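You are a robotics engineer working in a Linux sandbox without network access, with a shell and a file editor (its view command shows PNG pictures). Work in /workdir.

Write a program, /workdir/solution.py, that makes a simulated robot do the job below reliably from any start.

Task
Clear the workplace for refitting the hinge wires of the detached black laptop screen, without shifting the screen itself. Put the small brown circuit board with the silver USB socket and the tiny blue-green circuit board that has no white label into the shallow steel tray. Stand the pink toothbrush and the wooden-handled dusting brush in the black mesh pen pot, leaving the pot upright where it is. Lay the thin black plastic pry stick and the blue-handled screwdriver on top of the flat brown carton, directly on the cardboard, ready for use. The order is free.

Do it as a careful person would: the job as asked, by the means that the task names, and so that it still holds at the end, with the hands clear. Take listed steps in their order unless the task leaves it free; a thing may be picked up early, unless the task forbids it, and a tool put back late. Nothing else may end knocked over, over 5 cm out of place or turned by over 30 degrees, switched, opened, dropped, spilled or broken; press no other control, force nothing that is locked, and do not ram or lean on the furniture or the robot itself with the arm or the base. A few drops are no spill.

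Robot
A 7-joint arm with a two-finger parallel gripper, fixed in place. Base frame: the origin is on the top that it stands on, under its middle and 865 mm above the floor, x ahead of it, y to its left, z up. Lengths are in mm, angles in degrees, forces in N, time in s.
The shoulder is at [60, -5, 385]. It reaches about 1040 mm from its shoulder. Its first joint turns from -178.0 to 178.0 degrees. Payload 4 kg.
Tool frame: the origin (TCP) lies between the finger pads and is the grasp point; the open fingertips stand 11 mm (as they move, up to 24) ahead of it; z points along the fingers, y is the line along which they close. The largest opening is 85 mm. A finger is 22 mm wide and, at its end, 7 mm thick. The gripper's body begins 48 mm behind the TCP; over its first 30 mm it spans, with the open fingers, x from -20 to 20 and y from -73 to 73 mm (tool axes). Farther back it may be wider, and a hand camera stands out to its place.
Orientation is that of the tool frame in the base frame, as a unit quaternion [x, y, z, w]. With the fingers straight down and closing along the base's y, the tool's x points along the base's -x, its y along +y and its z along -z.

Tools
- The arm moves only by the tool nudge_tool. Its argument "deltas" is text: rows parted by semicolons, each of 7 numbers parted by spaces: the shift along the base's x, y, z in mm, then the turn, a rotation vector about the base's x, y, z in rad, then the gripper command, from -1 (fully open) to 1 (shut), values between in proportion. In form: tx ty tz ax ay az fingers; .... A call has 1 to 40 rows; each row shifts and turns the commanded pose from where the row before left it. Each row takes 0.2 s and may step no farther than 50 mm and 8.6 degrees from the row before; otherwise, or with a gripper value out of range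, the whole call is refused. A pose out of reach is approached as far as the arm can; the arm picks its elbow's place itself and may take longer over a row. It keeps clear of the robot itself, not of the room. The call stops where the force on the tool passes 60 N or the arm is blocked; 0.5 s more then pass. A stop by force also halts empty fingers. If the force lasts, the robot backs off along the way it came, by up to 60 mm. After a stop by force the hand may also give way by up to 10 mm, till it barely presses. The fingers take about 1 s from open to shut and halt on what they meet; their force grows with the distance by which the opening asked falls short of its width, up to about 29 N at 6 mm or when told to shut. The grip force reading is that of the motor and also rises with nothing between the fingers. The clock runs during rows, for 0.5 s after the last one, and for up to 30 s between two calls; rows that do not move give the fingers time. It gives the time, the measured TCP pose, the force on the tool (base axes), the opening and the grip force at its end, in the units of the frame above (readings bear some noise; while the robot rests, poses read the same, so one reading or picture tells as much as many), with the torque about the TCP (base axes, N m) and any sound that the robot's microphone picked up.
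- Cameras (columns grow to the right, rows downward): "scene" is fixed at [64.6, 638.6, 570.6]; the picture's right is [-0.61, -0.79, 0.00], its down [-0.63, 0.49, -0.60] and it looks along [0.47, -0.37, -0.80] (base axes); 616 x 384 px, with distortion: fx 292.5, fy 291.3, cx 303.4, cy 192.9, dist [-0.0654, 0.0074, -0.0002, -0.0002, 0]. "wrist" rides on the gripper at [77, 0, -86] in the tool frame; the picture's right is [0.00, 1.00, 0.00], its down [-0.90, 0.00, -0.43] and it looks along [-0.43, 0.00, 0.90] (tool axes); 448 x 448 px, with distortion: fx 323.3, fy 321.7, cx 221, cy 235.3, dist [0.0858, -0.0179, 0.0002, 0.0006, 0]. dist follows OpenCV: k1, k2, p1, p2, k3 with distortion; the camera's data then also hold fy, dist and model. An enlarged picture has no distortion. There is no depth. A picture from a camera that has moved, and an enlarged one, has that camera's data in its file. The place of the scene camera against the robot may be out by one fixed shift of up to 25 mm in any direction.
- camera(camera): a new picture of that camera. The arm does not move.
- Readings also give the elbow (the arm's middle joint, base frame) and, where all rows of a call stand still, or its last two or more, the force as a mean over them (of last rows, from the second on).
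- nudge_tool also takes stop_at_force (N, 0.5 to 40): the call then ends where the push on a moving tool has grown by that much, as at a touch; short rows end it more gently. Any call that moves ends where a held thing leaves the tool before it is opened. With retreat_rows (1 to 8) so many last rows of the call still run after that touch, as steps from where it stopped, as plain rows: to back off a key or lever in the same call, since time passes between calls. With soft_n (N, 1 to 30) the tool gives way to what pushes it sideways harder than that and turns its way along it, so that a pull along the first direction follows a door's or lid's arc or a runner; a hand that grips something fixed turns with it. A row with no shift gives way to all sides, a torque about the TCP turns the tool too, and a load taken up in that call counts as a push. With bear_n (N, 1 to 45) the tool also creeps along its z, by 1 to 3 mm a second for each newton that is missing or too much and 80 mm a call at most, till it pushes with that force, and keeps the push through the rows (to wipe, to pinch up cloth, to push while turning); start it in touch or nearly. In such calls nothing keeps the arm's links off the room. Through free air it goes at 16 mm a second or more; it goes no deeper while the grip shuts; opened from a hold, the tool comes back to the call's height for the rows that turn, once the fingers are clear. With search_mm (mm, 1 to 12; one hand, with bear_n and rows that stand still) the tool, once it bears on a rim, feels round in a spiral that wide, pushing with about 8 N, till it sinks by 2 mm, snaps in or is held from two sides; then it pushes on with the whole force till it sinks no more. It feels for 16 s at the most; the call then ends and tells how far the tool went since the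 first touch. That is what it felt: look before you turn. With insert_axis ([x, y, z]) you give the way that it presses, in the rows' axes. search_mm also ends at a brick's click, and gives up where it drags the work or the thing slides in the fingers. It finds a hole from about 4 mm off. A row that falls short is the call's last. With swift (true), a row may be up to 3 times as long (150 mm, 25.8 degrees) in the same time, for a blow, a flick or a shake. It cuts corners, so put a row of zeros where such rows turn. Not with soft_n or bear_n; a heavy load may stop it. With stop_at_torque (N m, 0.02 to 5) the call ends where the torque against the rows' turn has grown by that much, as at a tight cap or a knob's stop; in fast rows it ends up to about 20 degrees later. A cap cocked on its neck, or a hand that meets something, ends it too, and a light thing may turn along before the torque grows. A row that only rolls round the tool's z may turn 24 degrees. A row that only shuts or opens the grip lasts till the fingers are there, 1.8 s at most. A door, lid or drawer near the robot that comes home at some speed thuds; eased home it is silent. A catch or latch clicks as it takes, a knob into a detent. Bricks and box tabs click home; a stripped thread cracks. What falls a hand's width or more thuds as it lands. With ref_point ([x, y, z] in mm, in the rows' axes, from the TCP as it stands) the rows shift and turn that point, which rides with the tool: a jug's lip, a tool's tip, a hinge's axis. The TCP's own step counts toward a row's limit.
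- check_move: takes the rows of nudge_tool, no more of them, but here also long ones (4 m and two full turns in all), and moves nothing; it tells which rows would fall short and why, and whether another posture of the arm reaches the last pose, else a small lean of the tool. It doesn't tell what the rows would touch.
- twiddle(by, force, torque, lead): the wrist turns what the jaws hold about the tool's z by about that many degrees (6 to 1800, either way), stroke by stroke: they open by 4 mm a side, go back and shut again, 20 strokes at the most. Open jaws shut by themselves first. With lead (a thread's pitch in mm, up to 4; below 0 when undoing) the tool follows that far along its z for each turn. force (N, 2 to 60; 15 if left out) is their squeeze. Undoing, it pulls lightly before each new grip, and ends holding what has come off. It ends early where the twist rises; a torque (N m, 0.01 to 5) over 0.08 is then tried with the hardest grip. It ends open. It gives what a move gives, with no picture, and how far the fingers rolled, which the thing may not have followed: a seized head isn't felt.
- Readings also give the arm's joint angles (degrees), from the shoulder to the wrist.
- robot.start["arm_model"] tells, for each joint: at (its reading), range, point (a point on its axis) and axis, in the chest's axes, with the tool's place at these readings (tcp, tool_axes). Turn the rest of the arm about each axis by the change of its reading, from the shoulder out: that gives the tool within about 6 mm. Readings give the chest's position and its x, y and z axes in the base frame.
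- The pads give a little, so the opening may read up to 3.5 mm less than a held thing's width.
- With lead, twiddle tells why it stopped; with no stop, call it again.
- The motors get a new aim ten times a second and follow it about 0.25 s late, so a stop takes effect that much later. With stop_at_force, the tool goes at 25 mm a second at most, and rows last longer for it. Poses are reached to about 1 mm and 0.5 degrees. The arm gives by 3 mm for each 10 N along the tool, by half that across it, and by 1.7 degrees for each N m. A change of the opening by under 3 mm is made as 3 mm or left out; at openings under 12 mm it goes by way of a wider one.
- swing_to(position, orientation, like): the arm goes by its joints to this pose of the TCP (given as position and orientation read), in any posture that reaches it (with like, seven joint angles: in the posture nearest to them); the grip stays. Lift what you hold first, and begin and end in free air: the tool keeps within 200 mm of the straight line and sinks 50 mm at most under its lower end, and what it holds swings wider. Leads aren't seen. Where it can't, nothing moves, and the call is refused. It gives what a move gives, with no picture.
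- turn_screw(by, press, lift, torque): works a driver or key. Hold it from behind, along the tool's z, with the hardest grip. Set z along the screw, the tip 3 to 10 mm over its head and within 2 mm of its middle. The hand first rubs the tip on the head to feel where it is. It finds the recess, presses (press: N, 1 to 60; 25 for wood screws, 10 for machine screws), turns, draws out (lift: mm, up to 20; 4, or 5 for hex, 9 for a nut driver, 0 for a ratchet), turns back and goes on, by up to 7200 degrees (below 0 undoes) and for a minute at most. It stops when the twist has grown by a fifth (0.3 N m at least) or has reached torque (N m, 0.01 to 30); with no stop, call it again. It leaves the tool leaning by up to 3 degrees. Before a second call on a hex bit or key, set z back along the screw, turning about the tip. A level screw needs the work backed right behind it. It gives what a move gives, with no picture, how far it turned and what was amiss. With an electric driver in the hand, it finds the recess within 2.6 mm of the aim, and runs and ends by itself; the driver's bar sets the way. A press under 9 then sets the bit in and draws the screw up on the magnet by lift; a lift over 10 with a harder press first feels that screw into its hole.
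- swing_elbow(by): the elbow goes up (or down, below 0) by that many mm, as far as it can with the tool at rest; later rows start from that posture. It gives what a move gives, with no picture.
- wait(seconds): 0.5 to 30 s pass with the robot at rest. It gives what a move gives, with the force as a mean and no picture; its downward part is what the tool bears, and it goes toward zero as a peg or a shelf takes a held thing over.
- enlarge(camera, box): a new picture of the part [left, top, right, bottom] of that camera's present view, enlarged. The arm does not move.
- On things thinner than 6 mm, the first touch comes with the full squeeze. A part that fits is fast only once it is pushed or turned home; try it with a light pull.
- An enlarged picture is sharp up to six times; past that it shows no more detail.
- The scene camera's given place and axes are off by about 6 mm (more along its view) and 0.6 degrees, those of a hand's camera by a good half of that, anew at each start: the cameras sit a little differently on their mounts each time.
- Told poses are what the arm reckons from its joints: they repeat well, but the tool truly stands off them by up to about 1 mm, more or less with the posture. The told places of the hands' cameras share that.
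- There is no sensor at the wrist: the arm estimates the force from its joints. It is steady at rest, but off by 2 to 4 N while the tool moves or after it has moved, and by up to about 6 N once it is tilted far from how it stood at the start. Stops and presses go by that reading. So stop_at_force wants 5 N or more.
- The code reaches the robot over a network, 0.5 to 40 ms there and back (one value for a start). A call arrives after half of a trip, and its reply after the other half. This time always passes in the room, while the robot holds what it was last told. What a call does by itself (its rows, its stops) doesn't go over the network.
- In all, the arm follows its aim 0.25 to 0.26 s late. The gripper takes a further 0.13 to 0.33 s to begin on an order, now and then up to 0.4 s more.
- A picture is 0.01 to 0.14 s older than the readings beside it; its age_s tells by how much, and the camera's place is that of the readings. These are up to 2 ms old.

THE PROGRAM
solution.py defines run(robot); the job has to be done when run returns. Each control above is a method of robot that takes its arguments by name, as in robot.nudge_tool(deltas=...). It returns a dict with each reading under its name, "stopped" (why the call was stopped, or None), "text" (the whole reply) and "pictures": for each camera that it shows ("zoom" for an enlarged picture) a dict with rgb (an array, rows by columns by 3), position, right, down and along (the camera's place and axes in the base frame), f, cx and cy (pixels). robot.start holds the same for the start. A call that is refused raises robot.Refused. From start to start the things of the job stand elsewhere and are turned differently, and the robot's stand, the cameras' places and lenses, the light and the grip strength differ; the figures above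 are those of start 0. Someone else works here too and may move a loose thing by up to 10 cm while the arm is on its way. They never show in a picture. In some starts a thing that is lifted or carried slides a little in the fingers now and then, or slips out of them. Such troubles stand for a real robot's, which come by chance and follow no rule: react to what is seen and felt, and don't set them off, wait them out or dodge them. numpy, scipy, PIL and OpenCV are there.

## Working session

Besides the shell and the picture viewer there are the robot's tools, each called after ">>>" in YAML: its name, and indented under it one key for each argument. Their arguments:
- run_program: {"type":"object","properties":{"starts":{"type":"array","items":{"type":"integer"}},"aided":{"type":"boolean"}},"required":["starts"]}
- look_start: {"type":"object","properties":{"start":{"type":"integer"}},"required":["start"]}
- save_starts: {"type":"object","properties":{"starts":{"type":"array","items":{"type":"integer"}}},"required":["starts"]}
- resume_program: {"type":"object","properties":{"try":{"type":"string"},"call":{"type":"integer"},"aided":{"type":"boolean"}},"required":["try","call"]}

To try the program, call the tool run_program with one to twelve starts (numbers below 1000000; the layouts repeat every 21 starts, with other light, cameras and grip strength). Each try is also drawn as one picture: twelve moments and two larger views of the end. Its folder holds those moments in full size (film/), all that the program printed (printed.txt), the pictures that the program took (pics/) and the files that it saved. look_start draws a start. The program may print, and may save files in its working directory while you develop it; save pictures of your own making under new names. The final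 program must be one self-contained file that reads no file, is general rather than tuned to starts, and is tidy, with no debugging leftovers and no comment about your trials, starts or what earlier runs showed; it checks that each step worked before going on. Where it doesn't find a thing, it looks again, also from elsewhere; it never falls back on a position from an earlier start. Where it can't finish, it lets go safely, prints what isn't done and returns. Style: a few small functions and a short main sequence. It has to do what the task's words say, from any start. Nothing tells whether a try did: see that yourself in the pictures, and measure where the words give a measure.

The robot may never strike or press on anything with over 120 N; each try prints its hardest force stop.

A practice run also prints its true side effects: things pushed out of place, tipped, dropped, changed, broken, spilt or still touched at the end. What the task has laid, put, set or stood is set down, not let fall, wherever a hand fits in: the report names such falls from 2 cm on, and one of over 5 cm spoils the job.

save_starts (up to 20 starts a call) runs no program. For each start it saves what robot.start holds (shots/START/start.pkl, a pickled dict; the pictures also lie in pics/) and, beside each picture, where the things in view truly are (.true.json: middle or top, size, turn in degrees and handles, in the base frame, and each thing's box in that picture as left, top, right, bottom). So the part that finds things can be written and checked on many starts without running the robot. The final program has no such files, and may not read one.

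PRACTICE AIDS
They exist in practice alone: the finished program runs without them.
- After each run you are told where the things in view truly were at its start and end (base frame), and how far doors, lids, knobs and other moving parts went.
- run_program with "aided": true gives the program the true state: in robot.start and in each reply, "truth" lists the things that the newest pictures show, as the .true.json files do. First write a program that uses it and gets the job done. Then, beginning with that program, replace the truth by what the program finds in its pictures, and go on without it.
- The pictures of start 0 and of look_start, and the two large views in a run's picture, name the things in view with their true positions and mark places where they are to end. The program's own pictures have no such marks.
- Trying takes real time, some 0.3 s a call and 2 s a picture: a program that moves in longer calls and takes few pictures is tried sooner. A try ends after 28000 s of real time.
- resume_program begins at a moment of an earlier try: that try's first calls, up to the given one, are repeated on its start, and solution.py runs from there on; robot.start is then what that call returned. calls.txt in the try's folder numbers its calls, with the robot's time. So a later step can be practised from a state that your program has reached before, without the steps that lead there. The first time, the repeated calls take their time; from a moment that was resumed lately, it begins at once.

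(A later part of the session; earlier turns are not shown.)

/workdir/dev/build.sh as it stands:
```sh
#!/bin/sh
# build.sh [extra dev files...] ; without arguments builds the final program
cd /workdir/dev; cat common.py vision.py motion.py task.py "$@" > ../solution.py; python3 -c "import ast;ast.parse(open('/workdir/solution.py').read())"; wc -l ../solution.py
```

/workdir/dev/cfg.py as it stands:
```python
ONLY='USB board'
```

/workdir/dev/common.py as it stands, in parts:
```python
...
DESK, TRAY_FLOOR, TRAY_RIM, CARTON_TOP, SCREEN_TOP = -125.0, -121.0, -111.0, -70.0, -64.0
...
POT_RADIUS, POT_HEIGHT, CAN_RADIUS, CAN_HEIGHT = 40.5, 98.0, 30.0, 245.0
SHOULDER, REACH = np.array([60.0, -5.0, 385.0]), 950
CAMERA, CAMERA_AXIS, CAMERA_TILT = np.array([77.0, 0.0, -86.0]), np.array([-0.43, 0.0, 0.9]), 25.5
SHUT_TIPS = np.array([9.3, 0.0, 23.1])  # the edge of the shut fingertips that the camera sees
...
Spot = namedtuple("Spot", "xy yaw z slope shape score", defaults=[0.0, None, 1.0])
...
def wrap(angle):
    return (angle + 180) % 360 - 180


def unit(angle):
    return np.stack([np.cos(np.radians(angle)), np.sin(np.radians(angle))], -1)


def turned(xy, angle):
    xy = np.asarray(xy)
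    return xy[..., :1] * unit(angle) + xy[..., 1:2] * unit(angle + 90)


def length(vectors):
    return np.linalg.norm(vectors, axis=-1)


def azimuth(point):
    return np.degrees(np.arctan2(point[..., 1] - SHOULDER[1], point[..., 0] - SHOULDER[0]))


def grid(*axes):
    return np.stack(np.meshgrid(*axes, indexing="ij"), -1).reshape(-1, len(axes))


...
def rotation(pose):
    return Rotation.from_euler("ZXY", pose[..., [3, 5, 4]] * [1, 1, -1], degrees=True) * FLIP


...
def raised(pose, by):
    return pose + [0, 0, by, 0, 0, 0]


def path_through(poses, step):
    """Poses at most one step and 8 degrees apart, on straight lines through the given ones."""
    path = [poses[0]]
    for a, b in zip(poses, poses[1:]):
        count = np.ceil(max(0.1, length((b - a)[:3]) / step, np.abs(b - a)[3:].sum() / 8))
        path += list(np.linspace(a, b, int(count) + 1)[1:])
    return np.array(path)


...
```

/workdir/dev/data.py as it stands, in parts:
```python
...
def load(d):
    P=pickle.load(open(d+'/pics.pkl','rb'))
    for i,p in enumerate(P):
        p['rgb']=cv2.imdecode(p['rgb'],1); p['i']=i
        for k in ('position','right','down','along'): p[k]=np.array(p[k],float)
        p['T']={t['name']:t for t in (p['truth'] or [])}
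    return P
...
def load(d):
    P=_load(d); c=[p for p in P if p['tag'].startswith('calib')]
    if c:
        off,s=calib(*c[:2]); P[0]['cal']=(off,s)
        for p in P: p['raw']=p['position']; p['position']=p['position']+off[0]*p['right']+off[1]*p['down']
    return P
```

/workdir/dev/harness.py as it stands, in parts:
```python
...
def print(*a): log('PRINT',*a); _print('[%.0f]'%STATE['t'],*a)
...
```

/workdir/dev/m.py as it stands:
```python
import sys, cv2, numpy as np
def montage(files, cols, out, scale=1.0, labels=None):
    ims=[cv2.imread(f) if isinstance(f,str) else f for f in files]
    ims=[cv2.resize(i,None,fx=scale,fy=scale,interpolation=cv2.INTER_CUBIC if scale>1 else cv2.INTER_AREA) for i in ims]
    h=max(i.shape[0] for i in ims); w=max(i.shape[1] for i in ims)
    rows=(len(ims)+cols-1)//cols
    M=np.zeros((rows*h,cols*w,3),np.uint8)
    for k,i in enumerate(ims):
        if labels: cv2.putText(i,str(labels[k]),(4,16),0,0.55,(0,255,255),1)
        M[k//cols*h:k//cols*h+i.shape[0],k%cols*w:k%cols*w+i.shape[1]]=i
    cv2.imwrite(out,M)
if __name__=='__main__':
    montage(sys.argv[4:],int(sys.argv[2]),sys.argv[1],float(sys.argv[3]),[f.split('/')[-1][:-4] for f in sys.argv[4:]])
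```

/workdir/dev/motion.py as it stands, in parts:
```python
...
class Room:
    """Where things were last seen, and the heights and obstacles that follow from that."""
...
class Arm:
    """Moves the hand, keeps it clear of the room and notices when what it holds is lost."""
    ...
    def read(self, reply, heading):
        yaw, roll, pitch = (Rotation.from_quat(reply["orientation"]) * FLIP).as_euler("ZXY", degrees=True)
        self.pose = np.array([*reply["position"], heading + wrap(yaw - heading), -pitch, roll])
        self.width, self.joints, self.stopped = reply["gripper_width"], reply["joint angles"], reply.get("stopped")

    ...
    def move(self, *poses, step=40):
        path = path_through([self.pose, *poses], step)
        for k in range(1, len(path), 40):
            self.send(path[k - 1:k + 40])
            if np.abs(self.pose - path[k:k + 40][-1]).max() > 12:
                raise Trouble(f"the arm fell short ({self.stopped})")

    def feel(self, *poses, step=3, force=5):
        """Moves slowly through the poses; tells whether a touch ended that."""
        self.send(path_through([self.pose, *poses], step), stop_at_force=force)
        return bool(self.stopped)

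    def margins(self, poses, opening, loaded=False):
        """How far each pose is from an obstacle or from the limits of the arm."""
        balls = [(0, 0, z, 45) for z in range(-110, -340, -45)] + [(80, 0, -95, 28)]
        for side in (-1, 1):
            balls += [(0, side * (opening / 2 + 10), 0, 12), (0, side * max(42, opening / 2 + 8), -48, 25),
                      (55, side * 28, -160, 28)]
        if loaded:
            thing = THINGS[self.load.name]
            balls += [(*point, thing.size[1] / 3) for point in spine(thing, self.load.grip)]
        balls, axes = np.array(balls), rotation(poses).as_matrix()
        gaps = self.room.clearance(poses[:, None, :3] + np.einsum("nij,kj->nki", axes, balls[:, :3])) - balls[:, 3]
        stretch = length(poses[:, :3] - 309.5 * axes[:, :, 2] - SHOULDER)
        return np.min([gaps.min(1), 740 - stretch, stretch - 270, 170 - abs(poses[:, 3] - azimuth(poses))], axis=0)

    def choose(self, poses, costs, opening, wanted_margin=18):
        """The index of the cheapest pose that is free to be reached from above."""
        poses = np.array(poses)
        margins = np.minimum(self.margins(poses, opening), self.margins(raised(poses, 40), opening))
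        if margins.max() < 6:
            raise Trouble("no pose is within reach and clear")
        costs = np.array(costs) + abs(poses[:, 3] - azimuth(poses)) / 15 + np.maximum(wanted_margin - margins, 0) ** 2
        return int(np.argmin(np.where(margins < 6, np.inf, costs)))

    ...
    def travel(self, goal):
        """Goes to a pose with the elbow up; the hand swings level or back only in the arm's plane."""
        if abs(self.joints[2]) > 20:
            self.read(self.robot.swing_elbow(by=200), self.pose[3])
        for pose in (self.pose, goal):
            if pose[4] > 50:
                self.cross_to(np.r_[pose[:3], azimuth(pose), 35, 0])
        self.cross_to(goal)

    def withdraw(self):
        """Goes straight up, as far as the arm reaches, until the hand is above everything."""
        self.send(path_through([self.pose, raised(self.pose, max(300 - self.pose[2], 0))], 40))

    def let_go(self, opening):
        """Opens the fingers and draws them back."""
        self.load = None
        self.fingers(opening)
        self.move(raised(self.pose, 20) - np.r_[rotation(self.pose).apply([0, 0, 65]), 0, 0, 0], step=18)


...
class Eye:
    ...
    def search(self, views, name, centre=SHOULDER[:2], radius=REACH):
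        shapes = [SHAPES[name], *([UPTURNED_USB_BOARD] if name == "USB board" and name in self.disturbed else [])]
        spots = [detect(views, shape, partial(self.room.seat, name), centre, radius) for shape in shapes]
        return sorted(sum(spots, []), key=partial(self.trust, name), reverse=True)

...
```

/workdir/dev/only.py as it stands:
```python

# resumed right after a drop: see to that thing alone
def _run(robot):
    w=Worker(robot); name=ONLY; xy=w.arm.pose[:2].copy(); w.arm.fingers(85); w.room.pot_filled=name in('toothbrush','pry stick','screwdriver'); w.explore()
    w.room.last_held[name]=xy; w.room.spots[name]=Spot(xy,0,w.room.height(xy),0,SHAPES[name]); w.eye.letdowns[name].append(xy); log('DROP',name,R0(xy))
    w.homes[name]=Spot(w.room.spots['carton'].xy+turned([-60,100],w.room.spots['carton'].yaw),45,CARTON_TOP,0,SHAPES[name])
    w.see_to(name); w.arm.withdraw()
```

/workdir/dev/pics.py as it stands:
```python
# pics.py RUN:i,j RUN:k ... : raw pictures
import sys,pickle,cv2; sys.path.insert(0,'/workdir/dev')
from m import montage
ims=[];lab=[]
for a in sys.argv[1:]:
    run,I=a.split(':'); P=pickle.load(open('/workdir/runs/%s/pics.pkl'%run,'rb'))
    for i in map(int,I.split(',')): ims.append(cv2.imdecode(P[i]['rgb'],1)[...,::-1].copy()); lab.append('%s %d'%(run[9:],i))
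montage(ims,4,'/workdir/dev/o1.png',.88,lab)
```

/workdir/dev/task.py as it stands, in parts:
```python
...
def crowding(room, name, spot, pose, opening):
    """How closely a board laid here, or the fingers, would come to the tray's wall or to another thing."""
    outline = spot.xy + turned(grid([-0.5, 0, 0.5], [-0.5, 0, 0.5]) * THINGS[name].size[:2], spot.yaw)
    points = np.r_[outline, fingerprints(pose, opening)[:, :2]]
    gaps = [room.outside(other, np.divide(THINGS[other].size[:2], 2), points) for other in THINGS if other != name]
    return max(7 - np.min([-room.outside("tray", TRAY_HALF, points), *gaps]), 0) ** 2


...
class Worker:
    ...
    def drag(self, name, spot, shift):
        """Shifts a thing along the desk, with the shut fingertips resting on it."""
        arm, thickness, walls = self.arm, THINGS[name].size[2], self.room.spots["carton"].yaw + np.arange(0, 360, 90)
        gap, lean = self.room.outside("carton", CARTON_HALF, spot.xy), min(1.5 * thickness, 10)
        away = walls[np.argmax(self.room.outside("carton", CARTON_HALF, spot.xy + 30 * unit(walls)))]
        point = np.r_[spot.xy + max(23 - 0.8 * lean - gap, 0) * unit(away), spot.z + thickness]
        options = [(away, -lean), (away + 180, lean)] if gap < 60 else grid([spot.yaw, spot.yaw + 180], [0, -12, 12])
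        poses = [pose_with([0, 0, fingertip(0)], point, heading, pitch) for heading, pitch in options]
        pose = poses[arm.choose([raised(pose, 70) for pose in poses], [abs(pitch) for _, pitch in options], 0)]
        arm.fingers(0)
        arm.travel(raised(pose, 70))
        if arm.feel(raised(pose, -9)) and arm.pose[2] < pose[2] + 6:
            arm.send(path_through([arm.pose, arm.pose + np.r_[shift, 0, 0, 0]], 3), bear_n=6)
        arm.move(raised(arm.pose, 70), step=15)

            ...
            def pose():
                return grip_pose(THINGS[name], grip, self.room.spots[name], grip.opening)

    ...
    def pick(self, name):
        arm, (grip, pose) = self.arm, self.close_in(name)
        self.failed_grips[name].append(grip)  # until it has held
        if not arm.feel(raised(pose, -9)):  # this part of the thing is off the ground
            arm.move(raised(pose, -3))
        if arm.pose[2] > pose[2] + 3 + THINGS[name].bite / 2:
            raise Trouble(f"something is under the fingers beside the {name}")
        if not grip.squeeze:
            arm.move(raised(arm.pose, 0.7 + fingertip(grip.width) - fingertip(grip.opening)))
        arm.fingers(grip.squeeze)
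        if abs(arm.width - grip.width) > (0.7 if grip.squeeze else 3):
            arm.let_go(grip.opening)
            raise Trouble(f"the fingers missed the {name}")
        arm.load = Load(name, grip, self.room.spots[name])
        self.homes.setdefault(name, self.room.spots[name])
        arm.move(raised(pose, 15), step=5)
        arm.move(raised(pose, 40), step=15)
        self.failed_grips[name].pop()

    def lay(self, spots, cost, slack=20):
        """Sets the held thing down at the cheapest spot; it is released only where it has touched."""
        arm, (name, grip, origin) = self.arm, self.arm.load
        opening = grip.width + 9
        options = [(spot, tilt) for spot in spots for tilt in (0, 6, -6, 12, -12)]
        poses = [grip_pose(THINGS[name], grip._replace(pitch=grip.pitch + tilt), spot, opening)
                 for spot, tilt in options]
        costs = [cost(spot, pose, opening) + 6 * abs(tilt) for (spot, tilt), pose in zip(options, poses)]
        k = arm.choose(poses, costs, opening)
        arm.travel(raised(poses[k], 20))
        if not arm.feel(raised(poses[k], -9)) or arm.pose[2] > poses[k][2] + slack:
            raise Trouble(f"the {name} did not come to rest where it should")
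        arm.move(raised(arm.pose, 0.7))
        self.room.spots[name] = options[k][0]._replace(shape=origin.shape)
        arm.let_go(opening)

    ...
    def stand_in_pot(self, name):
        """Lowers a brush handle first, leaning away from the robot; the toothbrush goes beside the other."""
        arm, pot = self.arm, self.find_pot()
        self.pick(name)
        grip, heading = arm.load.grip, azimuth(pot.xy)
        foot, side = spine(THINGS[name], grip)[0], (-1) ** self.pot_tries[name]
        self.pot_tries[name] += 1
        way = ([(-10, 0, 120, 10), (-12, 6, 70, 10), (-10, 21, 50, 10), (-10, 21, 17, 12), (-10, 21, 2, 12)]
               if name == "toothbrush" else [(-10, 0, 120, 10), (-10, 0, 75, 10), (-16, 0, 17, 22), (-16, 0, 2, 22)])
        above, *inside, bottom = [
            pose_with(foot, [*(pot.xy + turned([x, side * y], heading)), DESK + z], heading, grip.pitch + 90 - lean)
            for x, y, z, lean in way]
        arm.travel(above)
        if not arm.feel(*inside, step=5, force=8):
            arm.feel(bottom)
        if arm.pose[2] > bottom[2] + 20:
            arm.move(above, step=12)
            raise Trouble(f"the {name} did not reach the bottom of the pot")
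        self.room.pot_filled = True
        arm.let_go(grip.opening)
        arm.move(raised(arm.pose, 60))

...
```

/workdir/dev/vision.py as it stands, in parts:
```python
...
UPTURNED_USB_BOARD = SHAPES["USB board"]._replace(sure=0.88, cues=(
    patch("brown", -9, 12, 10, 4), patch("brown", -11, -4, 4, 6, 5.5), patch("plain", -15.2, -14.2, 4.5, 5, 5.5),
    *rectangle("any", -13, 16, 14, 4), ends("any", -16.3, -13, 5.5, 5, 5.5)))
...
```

>>> resume_program:
  try: "031_start96"
  call: 3

```text
start 96: the program ran to its end; ended at 7 s after 36 calls; force stops 0; side effects: none; picture: runs/033_start96/film.png
truly, at the start (base frame, mm): brown USB socket board middle [673.0, 292.0, -61.0], turned 133.0 degrees; screw tray top [209.0, 548.0, -121.0], turned -169.0 degrees; small green circuit board middle [358.0, 382.0, -69.0], turned 130.0 degrees; steel screw tray middle [209.0, 548.0, -118.0], turned -169.0 degrees; pink toothbrush middle [430.0, 323.0, -63.0], turned 89.0 degrees; pen pot middle [313.0, 797.0, -75.0], turned 0.0 degrees; dusting brush middle [477.0, 262.0, -64.0], turned 82.0 degrees; plastic pry stick middle [429.0, 625.0, -123.0], turned 91.0 degrees; flat carton middle [508.0, 348.0, -98.0], turned 0.0 degrees; small cross screwdriver middle [396.0, 622.0, -119.0], turned 94.0 degrees; foam can cap middle [307.0, 276.0, 157.0], turned 84.0 degrees; foam cleaner can middle [307.0, 276.0, 40.0], turned 84.0 degrees; steel bracket middle [307.0, 360.0, -69.0], turned 65.0 degrees
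truly, at the end (base frame, mm): brown USB socket board middle [673.0, 292.0, -61.0], turned 133.0 degrees; screw tray top [209.0, 548.0, -121.0], turned -169.0 degrees; small green circuit board middle [358.0, 382.0, -69.0], turned 130.0 degrees; steel screw tray middle [209.0, 548.0, -118.0], turned -169.0 degrees; pink toothbrush middle [430.0, 323.0, -63.0], turned 89.0 degrees; pen pot middle [313.0, 797.0, -75.0], turned 0.0 degrees; dusting brush middle [477.0, 262.0, -64.0], turned 82.0 degrees; plastic pry stick middle [429.0, 625.0, -123.0], turned 91.0 degrees; flat carton middle [508.0, 348.0, -98.0], turned 0.0 degrees; small cross screwdriver middle [396.0, 622.0, -119.0], turned 94.0 degrees
```

```bash
cd /workdir; cat runs/033*/probe.txt
```

```text
-30 64 -95 wrist [144. -53.  41.] r0 153 stretch 358 the arm would meet the robot's
-30 64 0 wrist [157. -61. 136.] r0 168 stretch 273 the arm would meet the robot's
-30 45 -60 wrist [130. -46. 159.] r0 138 stretch 240 the arm would meet the robot's
-30 45 60 wrist [ 234. -106.  279.] r0 257 stretch 227 joint 4 at its end (1 is at th
-30 25 -60 wrist [194. -82. 221.] r0 210 stretch 225 joint 4 at its end (1 is at th
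-30 25 60 wrist [ 246. -112.  341.] r0 270 stretch 219 joint 4 at its end (1 is at th
-30 25 200 wrist [ 233. -105.  481.] r0 255 stretch 221 joint 4 at its end (1 is at th
0 64 -95 wrist [142.  -5.  41.] r0 142 stretch 354 the arm would meet the robot's
0 64 0 wrist [157.  -5. 136.] r0 157 stretch 267 the arm would meet the robot's
0 45 -60 wrist [141.  -5. 159.] r0 141 stretch 240 the arm would meet the robot's
0 45 60 wrist [261.  -5. 279.] r0 261 stretch 227 joint 4 at its end (1 is at th
0 25 -60 wrist [229.  -5. 221.] r0 229 stretch 236 joint 4 at its end (1 is at th
0 25 60 wrist [289.  -5. 341.] r0 289 stretch 233 joint 4 at its end (1 is at th
0 25 200 wrist [259.  -5. 481.] r0 259 stretch 221 joint 4 at its end (1 is at th
30 64 -95 wrist [144.  43.  41.] r0 150 stretch 358 the arm would meet the robot's
30 64 0 wrist [144.  43. 136.] r0 150 stretch 267 the arm would meet the robot's
30 45 -60 wrist [130.  36. 159.] r0 135 stretch 240 the arm would meet the robot's
30 45 60 wrist [234.  96. 279.] r0 253 stretch 227 joint 4 at its end (1 is at th
30 25 -60 wrist [207.  80. 221.] r0 221 stretch 236 joint 4 at its end (1 is at th
30 25 60 wrist [258. 110. 341.] r0 281 stretch 233 joint 4 at its end (1 is at th
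30 25 200 wrist [246. 102. 481.] r0 266 stretch 235 joint 4 at its end (1 is at th
60 64 -95 wrist [146. 144.  41.] r0 205 stretch 385 the arm would meet the robot's
60 64 0 wrist [131. 118. 136.] r0 176 stretch 287 the arm would meet the robot's
60 45 -60 wrist [131. 117. 159.] r0 175 stretch 267 the arm would meet the robot's
60 45 60 wrist [161. 169. 279.] r0 233 stretch 227 joint 4 at its end (1 is at th
60 25 -60 wrist [145. 142. 221.] r0 202 stretch 236 joint 4 at its end (1 is at th
60 25 60 wrist [175. 193. 341.] r0 261 stretch 233 joint 4 at its end (1 is at th
60 25 200 wrist [160. 168. 481.] r0 231 stretch 221 joint 4 at its end (1 is at th
80 64 -95 wrist [103. 238.  41.] r0 259 stretch 424 the arm would meet the robot's
80 64 0 wrist [100. 223. 136.] r0 245 stretch 340 the arm would meet the robot's
80 45 -60 wrist [ 92. 178. 159.] r0 201 stretch 293 the arm would meet the robot's
80 45 60 wrist [ 98. 208. 279.] r0 230 stretch 241 joint 4 at its end (1 is at th
80 25 -60 wrist [ 95. 191. 221.] r0 213 stretch 258 the arm would meet the robot's
80 25 60 wrist [100. 221. 341.] r0 242 stretch 233 joint 4 at its end (1 is at th
80 25 200 wrist [ 97. 206. 481.] r0 228 stretch 235 joint 4 at its end (1 is at th
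```

```bash
cd /workdir; for f in $(grep -l 'fell short' runs/02*/log.txt runs/030*/log.txt); do echo $f; grep -B3 -m2 '^! .*fell short' $f | cut -c1-170; done
```

```text
runs/026_start65/log.txt
runs/026_start82/log.txt
    312.0 [467, 210, -31, 68, 5, 0] w 39.7 0.0 q [6, 67, -28, 105, -108, -22, 161]  
    313.3 [467, 210, -31, 68, 5, 0] w 39.7 0.0 q [11, 64, -20, 106, -120, -16, 170]  
    315.2 [466, 213, -15, 86, 8, 0] w 39.7 0.1 q [-14, 83, -60, 105, -89, -51, 176]  
! pick blue-green board Trouble('the arm fell short (None)')
--
track 0.64 moved [29.3 -2.6] 2.4 pic307
    1417.5 [737, -7, 44, 0, 26, 0] w 84.8 0.0 q [6, 62, 12, 85, 129, -12, -134]  
    1420.0 [777, -27, 45, -28, 15, 0] w 84.8 0.0 q [26, 86, 75, 59, 101, -64, -176]  
! gauge  Trouble('the arm fell short (None)')
```

```bash
cd /workdir; cat > dev/qs.py <<'E'
import glob,re,sys,numpy as np
for f in sorted(sum((glob.glob('/workdir/runs/%s*/log.txt'%g) for g in sys.argv[1:]),[])):
    L=open(f).read().splitlines(); Q=[(i,[int(x) for x in m.group(1).split(',')]) for i,l in enumerate(L) for m in [re.search(r' q \[(.*?)\]',l)] if m]
    q=np.array([x for _,x in Q]); a=abs(q).max(0)
    if a[4]>65 or a[6]>150 or a[2]>50: print(f.split('/')[-2],a[[2,4,6]],'n',(abs(q[:,4])>65).sum(),'first',[i for i,x in Q if abs(x[4])>65][:1])
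E
python3 dev/qs.py 021 024 030 031; grep -A12 -m1 '^! .*fell short' runs/026_start65/log.txt | cut -c1-120;  grep -B14 -m1 '^! .*fell short' runs/026_start82/log.txt | grep ' q ' | cut -c1-120
```

```text
021_start44 [ 48  38 160] n 0 first []
024_start64 [ 59  48 164] n 0 first []
024_start66 [ 51 110 152] n 7 first [110]
024_start70 [ 51  53 131] n 0 first []
024_start73 [ 59  75 155] n 4 first [116]
030_start85 [ 52  50 142] n 0 first []
030_start86 [ 51  43 166] n 0 first []
030_start87 [ 50 106 153] n 7 first [104]
030_start89 [101 174 176] n 51 first [193]
030_start90 [ 51  41 168] n 0 first []
030_start91 [ 65  62 156] n 0 first []
030_start92 [ 35 144 136] n 10 first [109]
030_start94 [ 59  46 152] n 0 first []
031_start70 [ 59  59 134] n 0 first []
031_start89 [ 42  45 153] n 0 first []
031_start94 [ 49  42 152] n 0 first []
    301.1 [467, 295, 23, 36, 26, 0] w 84.5 0.0 q [48, 58, 18, 121, -152, 26, 145]  
    302.9 [502, 179, -36, 23, 26, 0] w 84.5 0.1 q [40, 69, 24, 122, -153, 39, 141]  
    304.6 [502, 179, -36, 23, 25, 0] w 84.5 0.0 q [32, 67, 13, 122, -164, 35, 158]  
    306.9 [467, 211, -31, -12, 5, 0] w 84.5 0.1 q [29, 62, -2, 106, -148, -10, 108]  
    310.1 [467, 210, -31, 68, 5, 0] w 84.5 0.0 q [6, 67, -28, 105, -108, -22, 161]  
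    312.0 [467, 210, -31, 68, 5, 0] w 39.7 0.0 q [6, 67, -28, 105, -108, -22, 161]  
    313.3 [467, 210, -31, 68, 5, 0] w 39.7 0.0 q [11, 64, -20, 106, -120, -16, 170]  
    315.2 [466, 213, -15, 86, 8, 0] w 39.7 0.1 q [-14, 83, -60, 105, -89, -51, 176]  
```

```bash
cd /workdir; python3 - <<'E'
def sub(f,a,b):
    f='dev/'+f+'.py'; s=open(f).read(); assert s.count(a)==1,(f,a,s.count(a)); open(f,'w').write(s.replace(a,b))
sub('common','''SHOULDER, REACH = np.array([60.0, -5.0, 385.0]), 950
''','''SHOULDER, REACH, BODY_HALF = np.array([60.0, -5.0, 385.0]), 950, (95, 215, 385)
''')
sub('common','''def path_through(poses, step):
''','''def drawn_back(pose):
    return raised(pose, 20) - rotation(pose).apply([0, 0, 65]) @ np.eye(3, 6)


def path_through(poses, step):
''')
sub('motion','''        self.move(raised(self.pose, 20) - np.r_[rotation(self.pose).apply([0, 0, 65]), 0, 0, 0], step=18)
''','''        self.move(drawn_back(self.pose), step=18)
''')
sub('motion','''        stretch = length(poses[:, :3] - 309.5 * axes[:, :, 2] - SHOULDER)
        return np.min([gaps.min(1), 740 - stretch, stretch - 270, 170 - abs(poses[:, 3] - azimuth(poses))], axis=0)
''','''        wrists = poses[:, :3] - 309.5 * axes[:, :, 2]
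        stretch, from_body = length(wrists - SHOULDER), length(np.maximum(abs(wrists) - BODY_HALF, 0))
        return np.min([gaps.min(1), 740 - stretch, stretch - 270, from_body - 50,
                       170 - abs(poses[:, 3] - azimuth(poses))], axis=0)
''')
sub('motion','''        """The index of the cheapest pose that is free to be reached from above."""
''','''        """The index of the cheapest pose that is free to be reached from above, and to be left."""
''')
sub('motion','''        margins = np.minimum(self.margins(poses, opening), self.margins(raised(poses, 40), opening))
''','''        margins = np.min([self.margins(each, opening) for each in (poses, raised(poses, 40), drawn_back(poses))], 0)
''')
sub('motion','''    def margins(self, poses, opening, loaded=False):
''','''    def touch_down(self, pose):
        """Feels its way down to a little below a pose; an early touch is tested again, as the force reading wanders."""
        touched = self.feel(raised(pose, -9))
        return self.feel(raised(pose, -9), force=8) if self.pose[2] > pose[2] + 3 else touched

    def margins(self, poses, opening, loaded=False):
''')
sub('motion','''        if abs(self.joints[2]) > 20:
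''','''        if abs(self.joints[4]) > 100 and abs(self.joints[6]) > 100 and not self.load:
            self.untwist()
        if abs(self.joints[2]) > 20:
''')
sub('motion','''    def let_go(self, opening):
''','''    def untwist(self):
        """Rises and swings into the posture in which the wrist has most room to turn."""
        self.withdraw()
        if self.pose[2] > 280:
            heading = float(azimuth(self.pose))
            goal = np.r_[SHOULDER[:2] + 520 * unit(heading), 350, heading, 25, 0]
            self.read(self.robot.swing_to(position=goal[:3].tolist(), orientation=rotation(goal).as_quat().tolist(),
                                          like=[heading, 25, 0, 100, 0, 30, 0]), heading)

    def let_go(self, opening):
''')
sub('task','''        if arm.feel(raised(pose, -9)) and arm.pose[2] < pose[2] + 6:
''','''        if arm.touch_down(pose) and arm.pose[2] < pose[2] + 6:
''')
sub('task','''        if not arm.feel(raised(pose, -9)):  # this''','''        if not arm.touch_down(pose):  # this''')
sub('task','''        if not arm.feel(raised(poses[k], -9)) or arm''','''        if not arm.touch_down(poses[k]) or arm''')
sub('task','''        if not arm.feel(*inside, step=5, force=8):
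            arm.feel(bottom)
''','''        if not arm.feel(*inside, step=5, force=8):
            arm.touch_down(raised(bottom, 9))
''')
E
sed -n '/def put_in_tray/,/def lay_on_carton/p' dev/task.py
```

```text
    def put_in_tray(self, name):
        """Lays a board in a free half of the tray; an upturned one is set on edge, so that it tips onto its back."""
        tray = self.eye.find("tray")
        self.pick(name)
        z, slope = (16, -88) if self.arm.load.origin.shape is UPTURNED_USB_BOARD else (0, 0)
        spots = [Spot(tray.xy + turned(xy, tray.yaw), tray.yaw + turn, TRAY_FLOOR + z, slope)
                 for xy in grid([-22, -18, 18, 22], [-3, 0, 3]) for turn in range(0, 360, 30)]
        self.lay(spots, lambda spot, pose, opening: crowding(self.room, name, spot, pose, opening)
                 - length(spot.xy - tray.xy) / 2, slack=7)

    def lay_on_carton(self, name):
```

```bash
cd /workdir; python3 - <<'E'
def sub(f,a,b):
    f='dev/'+f+'.py'; s=open(f).read(); assert s.count(a)==1,(f,a,s.count(a)); open(f,'w').write(s.replace(a,b))
sub('task','''        z, slope = (16, -88) if self.arm.load.origin.shape is UPTURNED_USB_BOARD else (0, 0)
        spots = [Spot(tray.xy + turned(xy, tray.yaw), tray.yaw + turn, TRAY_FLOOR + z, slope)
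                 for xy in grid([-22, -18, 18, 22], [-3, 0, 3]) for turn in range(0, 360, 30)]
        self.lay(spots, lambda spot, pose, opening: crowding(self.room, name, spot, pose, opening)
                 - length(spot.xy - tray.xy) / 2, slack=7)
''','''        attitudes = [(0, 0), (16, -88)] if self.arm.load.origin.shape is UPTURNED_USB_BOARD else [(0, 0)]
        spots = [Spot(tray.xy + turned(xy, tray.yaw), tray.yaw + turn, TRAY_FLOOR + z, slope) for z, slope in attitudes
                 for xy in grid([-22, -18, 18, 22], [-3, 0, 3]) for turn in range(0, 360, 30)]
        self.lay(spots, lambda spot, pose, opening: crowding(self.room, name, spot, pose, opening)
                 - length(spot.xy - tray.xy) / 2 - 4 * abs(spot.slope), slack=7)
''')
E
awk 'length>120 {print FILENAME": "FNR": "length}' dev/common.py dev/vision.py dev/motion.py dev/task.py; grep -n ' 304.6 s' runs/026_start82/calls.txt
cat dev/common.py dev/vision.py dev/motion.py > solution.py; cat >> solution.py <<'E'

def run(robot):
    arm=Arm(robot,Room()); arm.pose[3]=azimuth(arm.pose)+wrap(arm.pose[3]-azimuth(arm.pose)); print(arm.pose.round(),arm.joints)
    arm.untwist(); print(arm.pose.round(),arm.joints)
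    arm.travel(np.array([466,213,100,150,8,0.])); print(arm.pose.round(),arm.joints)
E
```

```text
188:188 304.6 s swing_elbow
```

>>> resume_program:
  try: "026_start82"
  call: 188

```text
start 82: the program ran to its end; ended at 321 s after 3 calls; force stops 0; side effects: usb board tipped; usb board was dropped, not set down; picture: runs/034_start82/film.png
truly, at the start (base frame, mm): brown USB socket board middle [612.0, -300.0, -61.0], turned 8.0 degrees; screw tray top [494.0, 313.0, -121.0], turned 89.0 degrees; small green circuit board middle [508.0, 88.0, -69.0], turned -176.0 degrees; steel screw tray middle [494.0, 313.0, -118.0], turned 89.0 degrees; pink toothbrush middle [497.0, -40.0, -63.0], turned 44.0 degrees; pen pot middle [749.0, 377.0, -75.0], turned -45.0 degrees; dusting brush middle [487.0, -117.0, -64.0], turned 37.0 degrees; plastic pry stick middle [710.0, 174.0, -123.0], turned 46.0 degrees; flat carton middle [571.0, -78.0, -98.0], turned -45.0 degrees; small cross screwdriver middle [658.0, 164.0, -119.0], turned 47.0 degrees; foam can cap middle [377.0, 13.0, 157.0], turned 39.0 degrees; foam cleaner can middle [377.0, 13.0, 40.0], turned 39.0 degrees; steel bracket middle [436.0, 73.0, -69.0], turned 20.0 degrees; rubber bumper middle [463.0, 0.0, -69.0], turned -58.0 degrees; curved tweezers middle [593.0, -32.0, -69.0], turned -75.0 degrees
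truly, at the end (base frame, mm): brown USB socket board middle [487.0, 178.0, -122.0], turned 85.0 degrees; screw tray top [494.0, 313.0, -121.0], turned 89.0 degrees; small green circuit board middle [467.0, 209.0, -124.0], turned -161.0 degrees; steel screw tray middle [494.0, 313.0, -118.0], turned 89.0 degrees; pink toothbrush middle [497.0, -40.0, -63.0], turned 44.0 degrees; pen pot middle [749.0, 377.0, -75.0], turned -45.0 degrees; dusting brush middle [487.0, -117.0, -64.0], turned 37.0 degrees; plastic pry stick middle [710.0, 174.0, -123.0], turned 46.0 degrees; flat carton middle [571.0, -78.0, -98.0], turned -45.0 degrees; small cross screwdriver middle [658.0, 164.0, -119.0], turned 47.0 degrees; steel bracket middle [436.0, 73.0, -69.0], turned 20.0 degrees; foam cleaner can middle [377.0, 13.0, 40.0], turned 39.0 degrees; foam can cap middle [377.0, 13.0, 157.0], turned 39.0 degrees; rubber bumper middle [463.0, 0.0, -69.0], turned -58.0 degrees; small star screwdriver middle [668.0, 219.0, -119.0], turned 43.0 degrees; curved tweezers middle [593.0, -32.0, -69.0], turned -75.0 degrees
truly, parts that move: curved tweezers leg turns from 0 (shut) to 3 (open) degrees: -0 at the start, -0 to -0 on the way, -0 at the end; far hinge arm turns from 0 (shut) to 120 (open) degrees: 0 at the start, 0 to 0 on the way, 0 at the end; straight tweezers leg turns from 0 (shut) to 3 (open) degrees: -0 at the start, -0 to -0 on the way, -0 at the end
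[502. 179. -36.  23.  25.   0.] [31.6, 66.8, 12.8, 121.7, -164.1, 34.9, 158.2]
[540. 195. 350.  23.  25.  -0.] [20.0, 16.1, -2.4, 104.2, 0.9, 34.9, 0.0]
[466. 214. 100. 150.   8.  -0.] [2.8, 53.3, -33.1, 98.3, 29.3, 42.1, 101.1]
```

```bash
cd /workdir; cat dev/drops.py; grep -n ' 109.1 s' runs/031_start96/calls.txt; dev/build.sh harness.py only.py cfg.py
```

```text
# drop every thing once, near the carton's edge (EDGE) or anywhere on its way
DROPPED=set(); _move=Arm.move; RNG=np.random.default_rng(); EDGE=False
ONEDGE=[n for n in THINGS if RNG.random()<.5]
def move(s,*poses,step=40):
    if s.load and s.load.name not in DROPPED and step==40 and length((poses[-1]-s.pose)[:3])>30:
        path=path_through([s.pose,*poses],step); k=RNG.integers(1,min(len(path),40)); go=RNG.random()<(.55 if THINGS[s.load.name].goal=='pot' and poses[-1][4]<50 else 1)
        if EDGE or s.load.name in ONEDGE:
            fine=path_through([s.pose,*poses],5); want=RNG.uniform(0,15) if THINGS[s.load.name].goal=='tray' else RNG.uniform(5,60)+(35 if THINGS[s.load.name].goal=='pot' else 0)
            gap=abs(s.room.outside('carton',CARTON_HALF,fine[:,:2])-want); k=int(gap.argmin()); go=gap[k]<5 and k>0
            if go: _move(s,fine[k]); path=np.array([s.pose,s.pose]); k=1
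        if go:
            DROPPED.add(s.load.name); s.send(path[:k+1]); log('DROP',s.load.name,R0(s.pose))
            s.robot.nudge_tool(deltas='0 0 0 0 0 0 %.2f'%(1-(s.width+8)/42.7)); s.robot.wait(seconds=.5); s.send(np.array([s.pose,s.pose]))
    _move(s,*poses,step=step)
Arm.move=move

_see=Worker.see_to
def see_to(s,name):
    if STATE['t']>1500: raise Trouble('dev time out')
    _see(s,name)
Worker.see_to=see_to
56:56 109.1 s nudge_tool
1148 ../solution.py
```

>>> resume_program:
  try: "031_start96"
  call: 58
  aided: true

```text
start 96: the program ran to its end; ended at 549 s after 268 calls; force stops 0; side effects: none; picture: runs/035_start96/film.png
truly, at the start (base frame, mm): brown USB socket board middle [673.0, 292.0, -61.0], turned 133.0 degrees; screw tray top [209.0, 548.0, -121.0], turned -169.0 degrees; small green circuit board middle [358.0, 382.0, -69.0], turned 130.0 degrees; steel screw tray middle [209.0, 548.0, -118.0], turned -169.0 degrees; pink toothbrush middle [430.0, 323.0, -63.0], turned 89.0 degrees; pen pot middle [313.0, 797.0, -75.0], turned 0.0 degrees; dusting brush middle [477.0, 262.0, -64.0], turned 82.0 degrees; plastic pry stick middle [429.0, 625.0, -123.0], turned 91.0 degrees; flat carton middle [508.0, 348.0, -98.0], turned 0.0 degrees; small cross screwdriver middle [396.0, 622.0, -119.0], turned 94.0 degrees; foam can cap middle [307.0, 276.0, 157.0], turned 84.0 degrees; foam cleaner can middle [307.0, 276.0, 40.0], turned 84.0 degrees; steel bracket middle [307.0, 360.0, -69.0], turned 65.0 degrees
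truly, at the end (base frame, mm): brown USB socket board middle [213.0, 542.0, -118.0], turned 43.0 degrees; screw tray top [210.0, 546.0, -121.0], turned -170.0 degrees; small green circuit board middle [358.0, 382.0, -69.0], turned 130.0 degrees; steel screw tray middle [210.0, 546.0, -118.0], turned -170.0 degrees; pink toothbrush middle [426.0, 322.0, -63.0], turned 94.0 degrees; pen pot middle [313.0, 797.0, -75.0], turned 0.0 degrees; dusting brush middle [476.0, 262.0, -64.0], turned 82.0 degrees; plastic pry stick middle [429.0, 625.0, -123.0], turned 91.0 degrees; flat carton middle [509.0, 349.0, -98.0], turned 0.0 degrees; small cross screwdriver middle [396.0, 622.0, -119.0], turned 94.0 degrees; foam can cap middle [307.0, 276.0, 157.0], turned 84.0 degrees; foam cleaner can middle [307.0, 276.0, 40.0], turned 84.0 degrees; steel bracket middle [307.0, 360.0, -69.0], turned 65.0 degrees; small star screwdriver middle [367.0, 627.0, -119.0], turned 88.0 degrees
truly, parts that move: curved tweezers leg turns from 0 (shut) to 3 (open) degrees: -0 at the start, -0 to -0 on the way, -0 at the end; near hinge arm turns from 0 (shut) to 120 (open) degrees: 0 at the start, 0 to 0 on the way, 0 at the end; straight tweezers leg turns from 0 (shut) to 3 (open) degrees: -0 at the start, -0 to -0 on the way, -0 at the end; near hinge outer screw turns from 0 (shut) to 720 (open) degrees: 0 at the start, 0 to 0 on the way, 0 at the end
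[320] USB board: the fingers missed the USB board
```

```bash
cd /workdir; L=runs/035_start96/log.txt; n=$(grep -n '^pick' $L | head -1 | cut -d: -f1); sed -n "$n,\$p" $L | grep -v '^track\|^search\|^tri' | cut -c1-170 | head -30
```

```text
pick USB board 
    523.0 [207, 537, -76, 75, 35, 0] w 28.0 44.2 q [86, 76, 15, 110, 11, -42, -23]   rel [8, 0, 23] yaw 177 tilt 103
    526.0 [207, 538, -76, 41, 64, 0] w 28.0 44.0 q [113, 93, 16, 99, -61, -54, -20]   rel [7, 0, 23] yaw 0 tilt 75
    528.7 [206, 538, -100, 41, 64, 0] w 28.0 43.3 q [113, 97, 15, 95, -62, -55, -20] stopped in row 10: the force on the tool cha  rel [7, 0, 23] yaw 3 tilt 74
feel True 4.2 above end
    529.4 [206, 538, -99, 41, 64, 0] w 28.0 44.1 q [113, 97, 15, 96, -62, -55, -20]   rel [7, 0, 23] yaw 3 tilt 74
    530.5 [206, 538, -99, 41, 64, 0] w 36.8 0.1 q [113, 97, 15, 96, -62, -55, -20]   MOVED brown USB socket board [224.0, 554.0, -103.0]->[213.0, 542.0, -118.0] yaw 44.0-
    532.0 [162, 500, -52, 41, 64, 0] w 36.8 0.0 q [119, 90, 11, 106, -65, -58, -23]  
lay  
    533.6 [162, 500, -52, 41, 64, 0] w 85.2 0.1 q [119, 90, 11, 106, -65, -58, -22]  
    536.3 [163, 500, -51, 78, 35, 0] w 85.2 0.0 q [92, 74, 17, 120, 11, -50, -24]  
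    537.7 [199, 517, 24, 75, 26, 0] w 85.2 0.1 q [87, 58, 18, 115, 36, -22, -43]  
find tray 0.88 err [ 0.8 -1.8] 0.0
    539.5 [216, 522, -17, 73, 25, 0] w 85.2 0.0 q [86, 64, 18, 110, 34, -23, -43]  
    542.5 [212, 542, -27, 35, 6, 0] w 85.2 0.1 q [73, 67, -6, 84, 21, 27, -59]  
    545.4 [213, 543, -27, 114, 5, 0] w 85.2 0.1 q [56, 71, -29, 83, 46, 33, 9]  
gauge  USB board flat 0.86 -> 0.86 z -121 slope 0 err [-0.2  0.2] 0.9 true z -118.0 tilt 0
find USB board 0.86 err [-0.2  0.2] 0.9
is_done USB board True
see_to USB board 
    548.9 [214, 542, 299, 114, 5, 0] w 85.2 0.1 q [49, 44, -46, 74, 29, 69, 20]  
cpu 79.71786891800001
```

```bash
cd /workdir; L=runs/035_start96/log.txt; grep -v '^track\|^tri\|^    [0-9]' $L | sed -n '13,75p' | cut -c1-130
```

```text
search  tray n11 pic14 0.74@[209, 549] 0.74@[209, 549]
search  tray n1 pic15 0.89@[208, 549] 0.84@[208, 548]
find tray 0.89 err [ 1.  -1.4] -0.4
search  USB board n1 pic16 0.72@[439, 322] 0.71@[439, 322]
survey  
search  USB board n11 pic27 0.72@[555, 380] 0.72@[555, 369]
search  USB board n1 pic28 0.68@[456, 338] 0.67@[553, 328]
search  USB board n1 pic29 0.66@[552, 229] 0.66@[552, 318]
search  USB board n1 pic30 0.68@[432, 250] 0.67@[441, 324]
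search  USB board n1 pic31 0.60@[429, 317] 0.59@[423, 254]
survey  
search  USB board n11 pic42 0.72@[557, 225] 0.72@[554, 368]
search  USB board n1 pic43 0.68@[552, 337] 0.67@[553, 298]
search  USB board n1 pic44 0.69@[552, 341] 0.68@[552, 341]
search  USB board n1 pic45 0.69@[440, 324] 0.68@[440, 324]
search  USB board n1 pic46 0.64@[455, 337] 0.64@[439, 324]
search  USB board n1 pic47 0.67@[441, 323] 0.67@[439, 323]
find USB board 0.67 err [-58.6 122. ] 177.5
plan_grip USB board (-9.3, -5.5, 0.0, 30.0, 0.0, 13.5, 0.0, 12.0, 0.0)
still_there USB board True err [-58.8 120.1] 173.0
still_there USB board True err [-58.9 119.6] 173.0
feel True 14.0 above end
feel True 13.8 above end
! pick USB board Trouble('the fingers missed the USB board')
PRINT USB board: the fingers missed the USB board
free_hand  
search  tray n1 pic50 0.85@[208, 548] 0.85@[208, 548]
find tray 0.85 err [ 1.  -0.1] -0.4
search  USB board n1 pic51 0.87@[486, 449] 0.69@[435, 249]
gauge  USB board flat 0.87 -> 0.87U z -70 slope 0 err [-0.6  0.8] 5.9 true z -68.0 tilt 163
survey  
search  USB board n11 pic64 0.84@[433, 252] 0.84@[433, 252]
search  USB board n1 pic65 0.66@[424, 254] 0.74@[431, 254]
gauge  USB board flat 0.66 -> 0.66 z -70 slope 0 err [-97.2 180.8] -89.0 true z -68.0 tilt 163
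search  USB board n1 pic68 0.81@[438, 173] 0.80@[442, 172]
gauge  USB board flat 0.81 -> 0.81U z -125 slope 0 err [-166.2  227.3] -134.8 true z -68.0 tilt 163
search  USB board n1 pic71 0.86@[487, 449] 0.86@[487, 448]
gauge  USB board flat 0.86 -> 0.86U z -70 slope 0 err [-1.6  0.5] -1.0 true z -68.0 tilt 163
search  USB board n1 pic74 0.85@[486, 449] 0.72@[442, 255]
gauge  USB board flat 0.85 -> 0.85U z -70 slope 0 err [-1.   0.9] 2.6 true z -68.0 tilt 163
survey  
search  USB board n11 pic87 0.84@[433, 251] 0.83@[433, 253]
search  USB board n1 pic88 0.74@[432, 255] 0.74@[431, 254]
gauge  USB board flat 0.74 -> 0.74U z -70 slope 0 err [-102.2  174.5] -69.1 true z -68.0 tilt 163
search  USB board n1 pic91 0.87@[485, 450] 0.68@[548, 361]
gauge  USB board flat 0.87 -> 0.87U z -70 slope 0 err [0.2 0.7] 1.0 true z -68.0 tilt 163
search  USB board n1 pic94 0.80@[438, 172] 0.78@[450, 259]
gauge  USB board flat 0.80 -> 0.80U z -125 slope 0 err [-166.6  227.9] -136.0 true z -68.0 tilt 163
search  USB board n1 pic97 0.90@[487, 448] 0.89@[486, 448]
gauge  USB board flat 0.90 -> 0.90U z -70 slope 0 err [-1.6  0.6] -0.7 true z -68.0 tilt 163
find USB board 0.90 err [-1.6  0.6] -0.7
plan_grip USB board (-4.0, 0.0, 180.0, 42.0, 0.0, 28.0, 0.0, -24.0, 0.0)
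still_there USB board True err [4.5 0.7] 3.2
still_there USB board True err [5.5 0.5] 0.9
feel True 8.8 above end
pick USB board 
feel True 4.2 above end
lay  
search  tray n1 pic102 0.88@[209, 548] 0.83@[209, 546]
find tray 0.88 err [ 0.8 -1.8] 0.0
search  USB board n1 pic103 0.86@[213, 542] 0.86@[213, 542]
gauge  USB board flat 0.86 -> 0.86 z -121 slope 0 err [-0.2  0.2] 0.9 true z -118.0 tilt 0
find USB board 0.86 err [-0.2  0.2] 0.9
```

```bash
cd /workdir; L=runs/035_start96/log.txt; grep -B1 'search  USB board n1 pic\(51\|71\|97\)' $L | cut -c1-100; cat > dev/scores.py <<'E'
import glob,re,sys,collections,numpy as np
for g in sys.argv[1:]:
    D=collections.defaultdict(list)
    for f in sorted(glob.glob('/workdir/runs/%s*/log.txt'%g)):
        seen=set()
        for l in open(f):
            m=re.match(r'find (.*) (0\.\d+|1\.00) ',l)
            if m and m.group(1) not in seen: seen.add(m.group(1)); D[m.group(1)].append(float(m.group(2)))
    print(g,' | '.join('%s %.2f/%.2f'%(k[:6],min(v),np.median(v)) for k,v in D.items()))
E
python3 dev/scores.py 021 024 030 031; python3 dev/pics.py 035_start96:51,97,68 031_start96:20
```

```text
    336.6 [434, 320, 24, 41, 11, 0] w 85.2 0.1 q [34, 55, -8, 108, 43, 9, -39]  
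search  USB board n1 pic51 0.87@[486, 449] 0.69@[435, 249]
--
    409.2 [528, 346, 25, 37, 26, 0] w 85.2 0.0 q [38, 58, 3, 105, 15, -10, -16]  
search  USB board n1 pic71 0.86@[487, 449] 0.86@[487, 448]
--
    493.6 [529, 361, 24, 38, 25, 0] w 85.2 0.0 q [36, 59, -3, 103, -14, -7, 16]  
search  USB board n1 pic97 0.90@[487, 448] 0.89@[486, 448]
021 can 0.75/0.88 | pot 0.80/0.82 | tray 0 0.50/0.50 | USB bo 0.88/0.91 | tray 0.80/0.88 | blue-g 0.94/0.94 | dustin 0.95/0.96 | toothb 0.85/0.87 | pry st 0.92/0.96 | screwd 0.92/0.93 | blue-g 0.10/0.50 | USB bo 0.70/0.70 | USB bo 0.50/0.50 | tray 0 0.10/0.30 | tray 0 0.70/0.70 | tray 0 0.80/0.80 | tray 0 0.40/0.60 | tray 0 0.20/0.45 | USB bo 0.80/0.80 | tray 0 0.60/0.60 | tray 0 0.40/0.40 | tray 0 0.10/0.10 | tray 0 0.10/0.10
024 can 0.87/0.95 | pot 0.78/0.82 | tray 0 0.70/0.70 | USB bo 0.89/0.90 | tray 0 0.60/0.60 | blue-g 0.93/0.94 | tray 0 0.50/0.50 | dustin 0.95/0.96 | toothb 0.87/0.87 | pry st 0.90/0.91 | pry st 0.60/0.70 | screwd 0.85/0.93 | tray 0.81/0.90 | screwd 0.30/0.30 | tray 0 0.90/0.90 | can 0. 0.70/0.70 | toothb 0.50/0.50 | screwd 0.90/0.90 | blue-g 0.20/0.20 | tray 0 0.10/0.10 | tray 0 0.20/0.20 | tray 0 0.80/0.80 | tray 0 0.80/0.80 | USB bo 0.40/0.40 | tray 0 0.50/0.50 | USB bo 0.20/0.20 | can 0. 0.70/0.70 | toothb 0.40/0.40 | can 0. 0.40/0.40 | tray 0 0.50/0.50 | tray 0 0.50/0.50
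030 can 0.77/0.87 | pot 0.80/0.83 | tray 0 0.10/0.10 | USB bo 0.88/0.90 | tray 0.79/0.90 | blue-g 0.30/0.75 | dustin 0.96/0.96 | toothb 0.86/0.87 | pry st 0.87/0.92 | screwd 0.92/0.93 | USB bo 0.10/0.20 | blue-g 0.94/0.94 | blue-g 0.80/0.80 | blue-g 0.60/0.60 | blue-g 0.60/0.60 | pry st 0.20/0.20 | USB bo 0.80/0.80 | USB bo 0.20/0.20 | pot 0. 0.20/0.20 | screwd 0.10/0.20 | USB bo 0.30/0.30 | can 0. 0.90/0.90 | pry st 0.20/0.20 | tray 0 0.70/0.70 | pry st 0.10/0.40 | pry st 0.20/0.20 | pry st 0.10/0.10 | tray 0 0.30/0.30
031 can 0.80/0.95 | pot 0.80/0.81 | tray 0.76/0.86 | USB bo 0.88/0.90 | blue-g 0.94/0.94 | blue-g 0.40/0.50 | dustin 0.96/0.96 | toothb 0.60/0.60 | pry st 0.91/0.92 | screwd 0.88/0.93 | USB bo 0.50/0.50 | toothb 0.87/0.87 | pry st 0.50/0.50 | screwd 0.30/0.30 | tray 0 0.60/0.60 | tray 0 0.40/0.40 | USB bo 0.80/0.80 | pry st 0.10/0.25 | pry st 0.30/0.30 | tray 0 0.60/0.60 | tray 0 0.20/0.20 | USB bo 0.60/0.60 | tray 0 0.30/0.30
```

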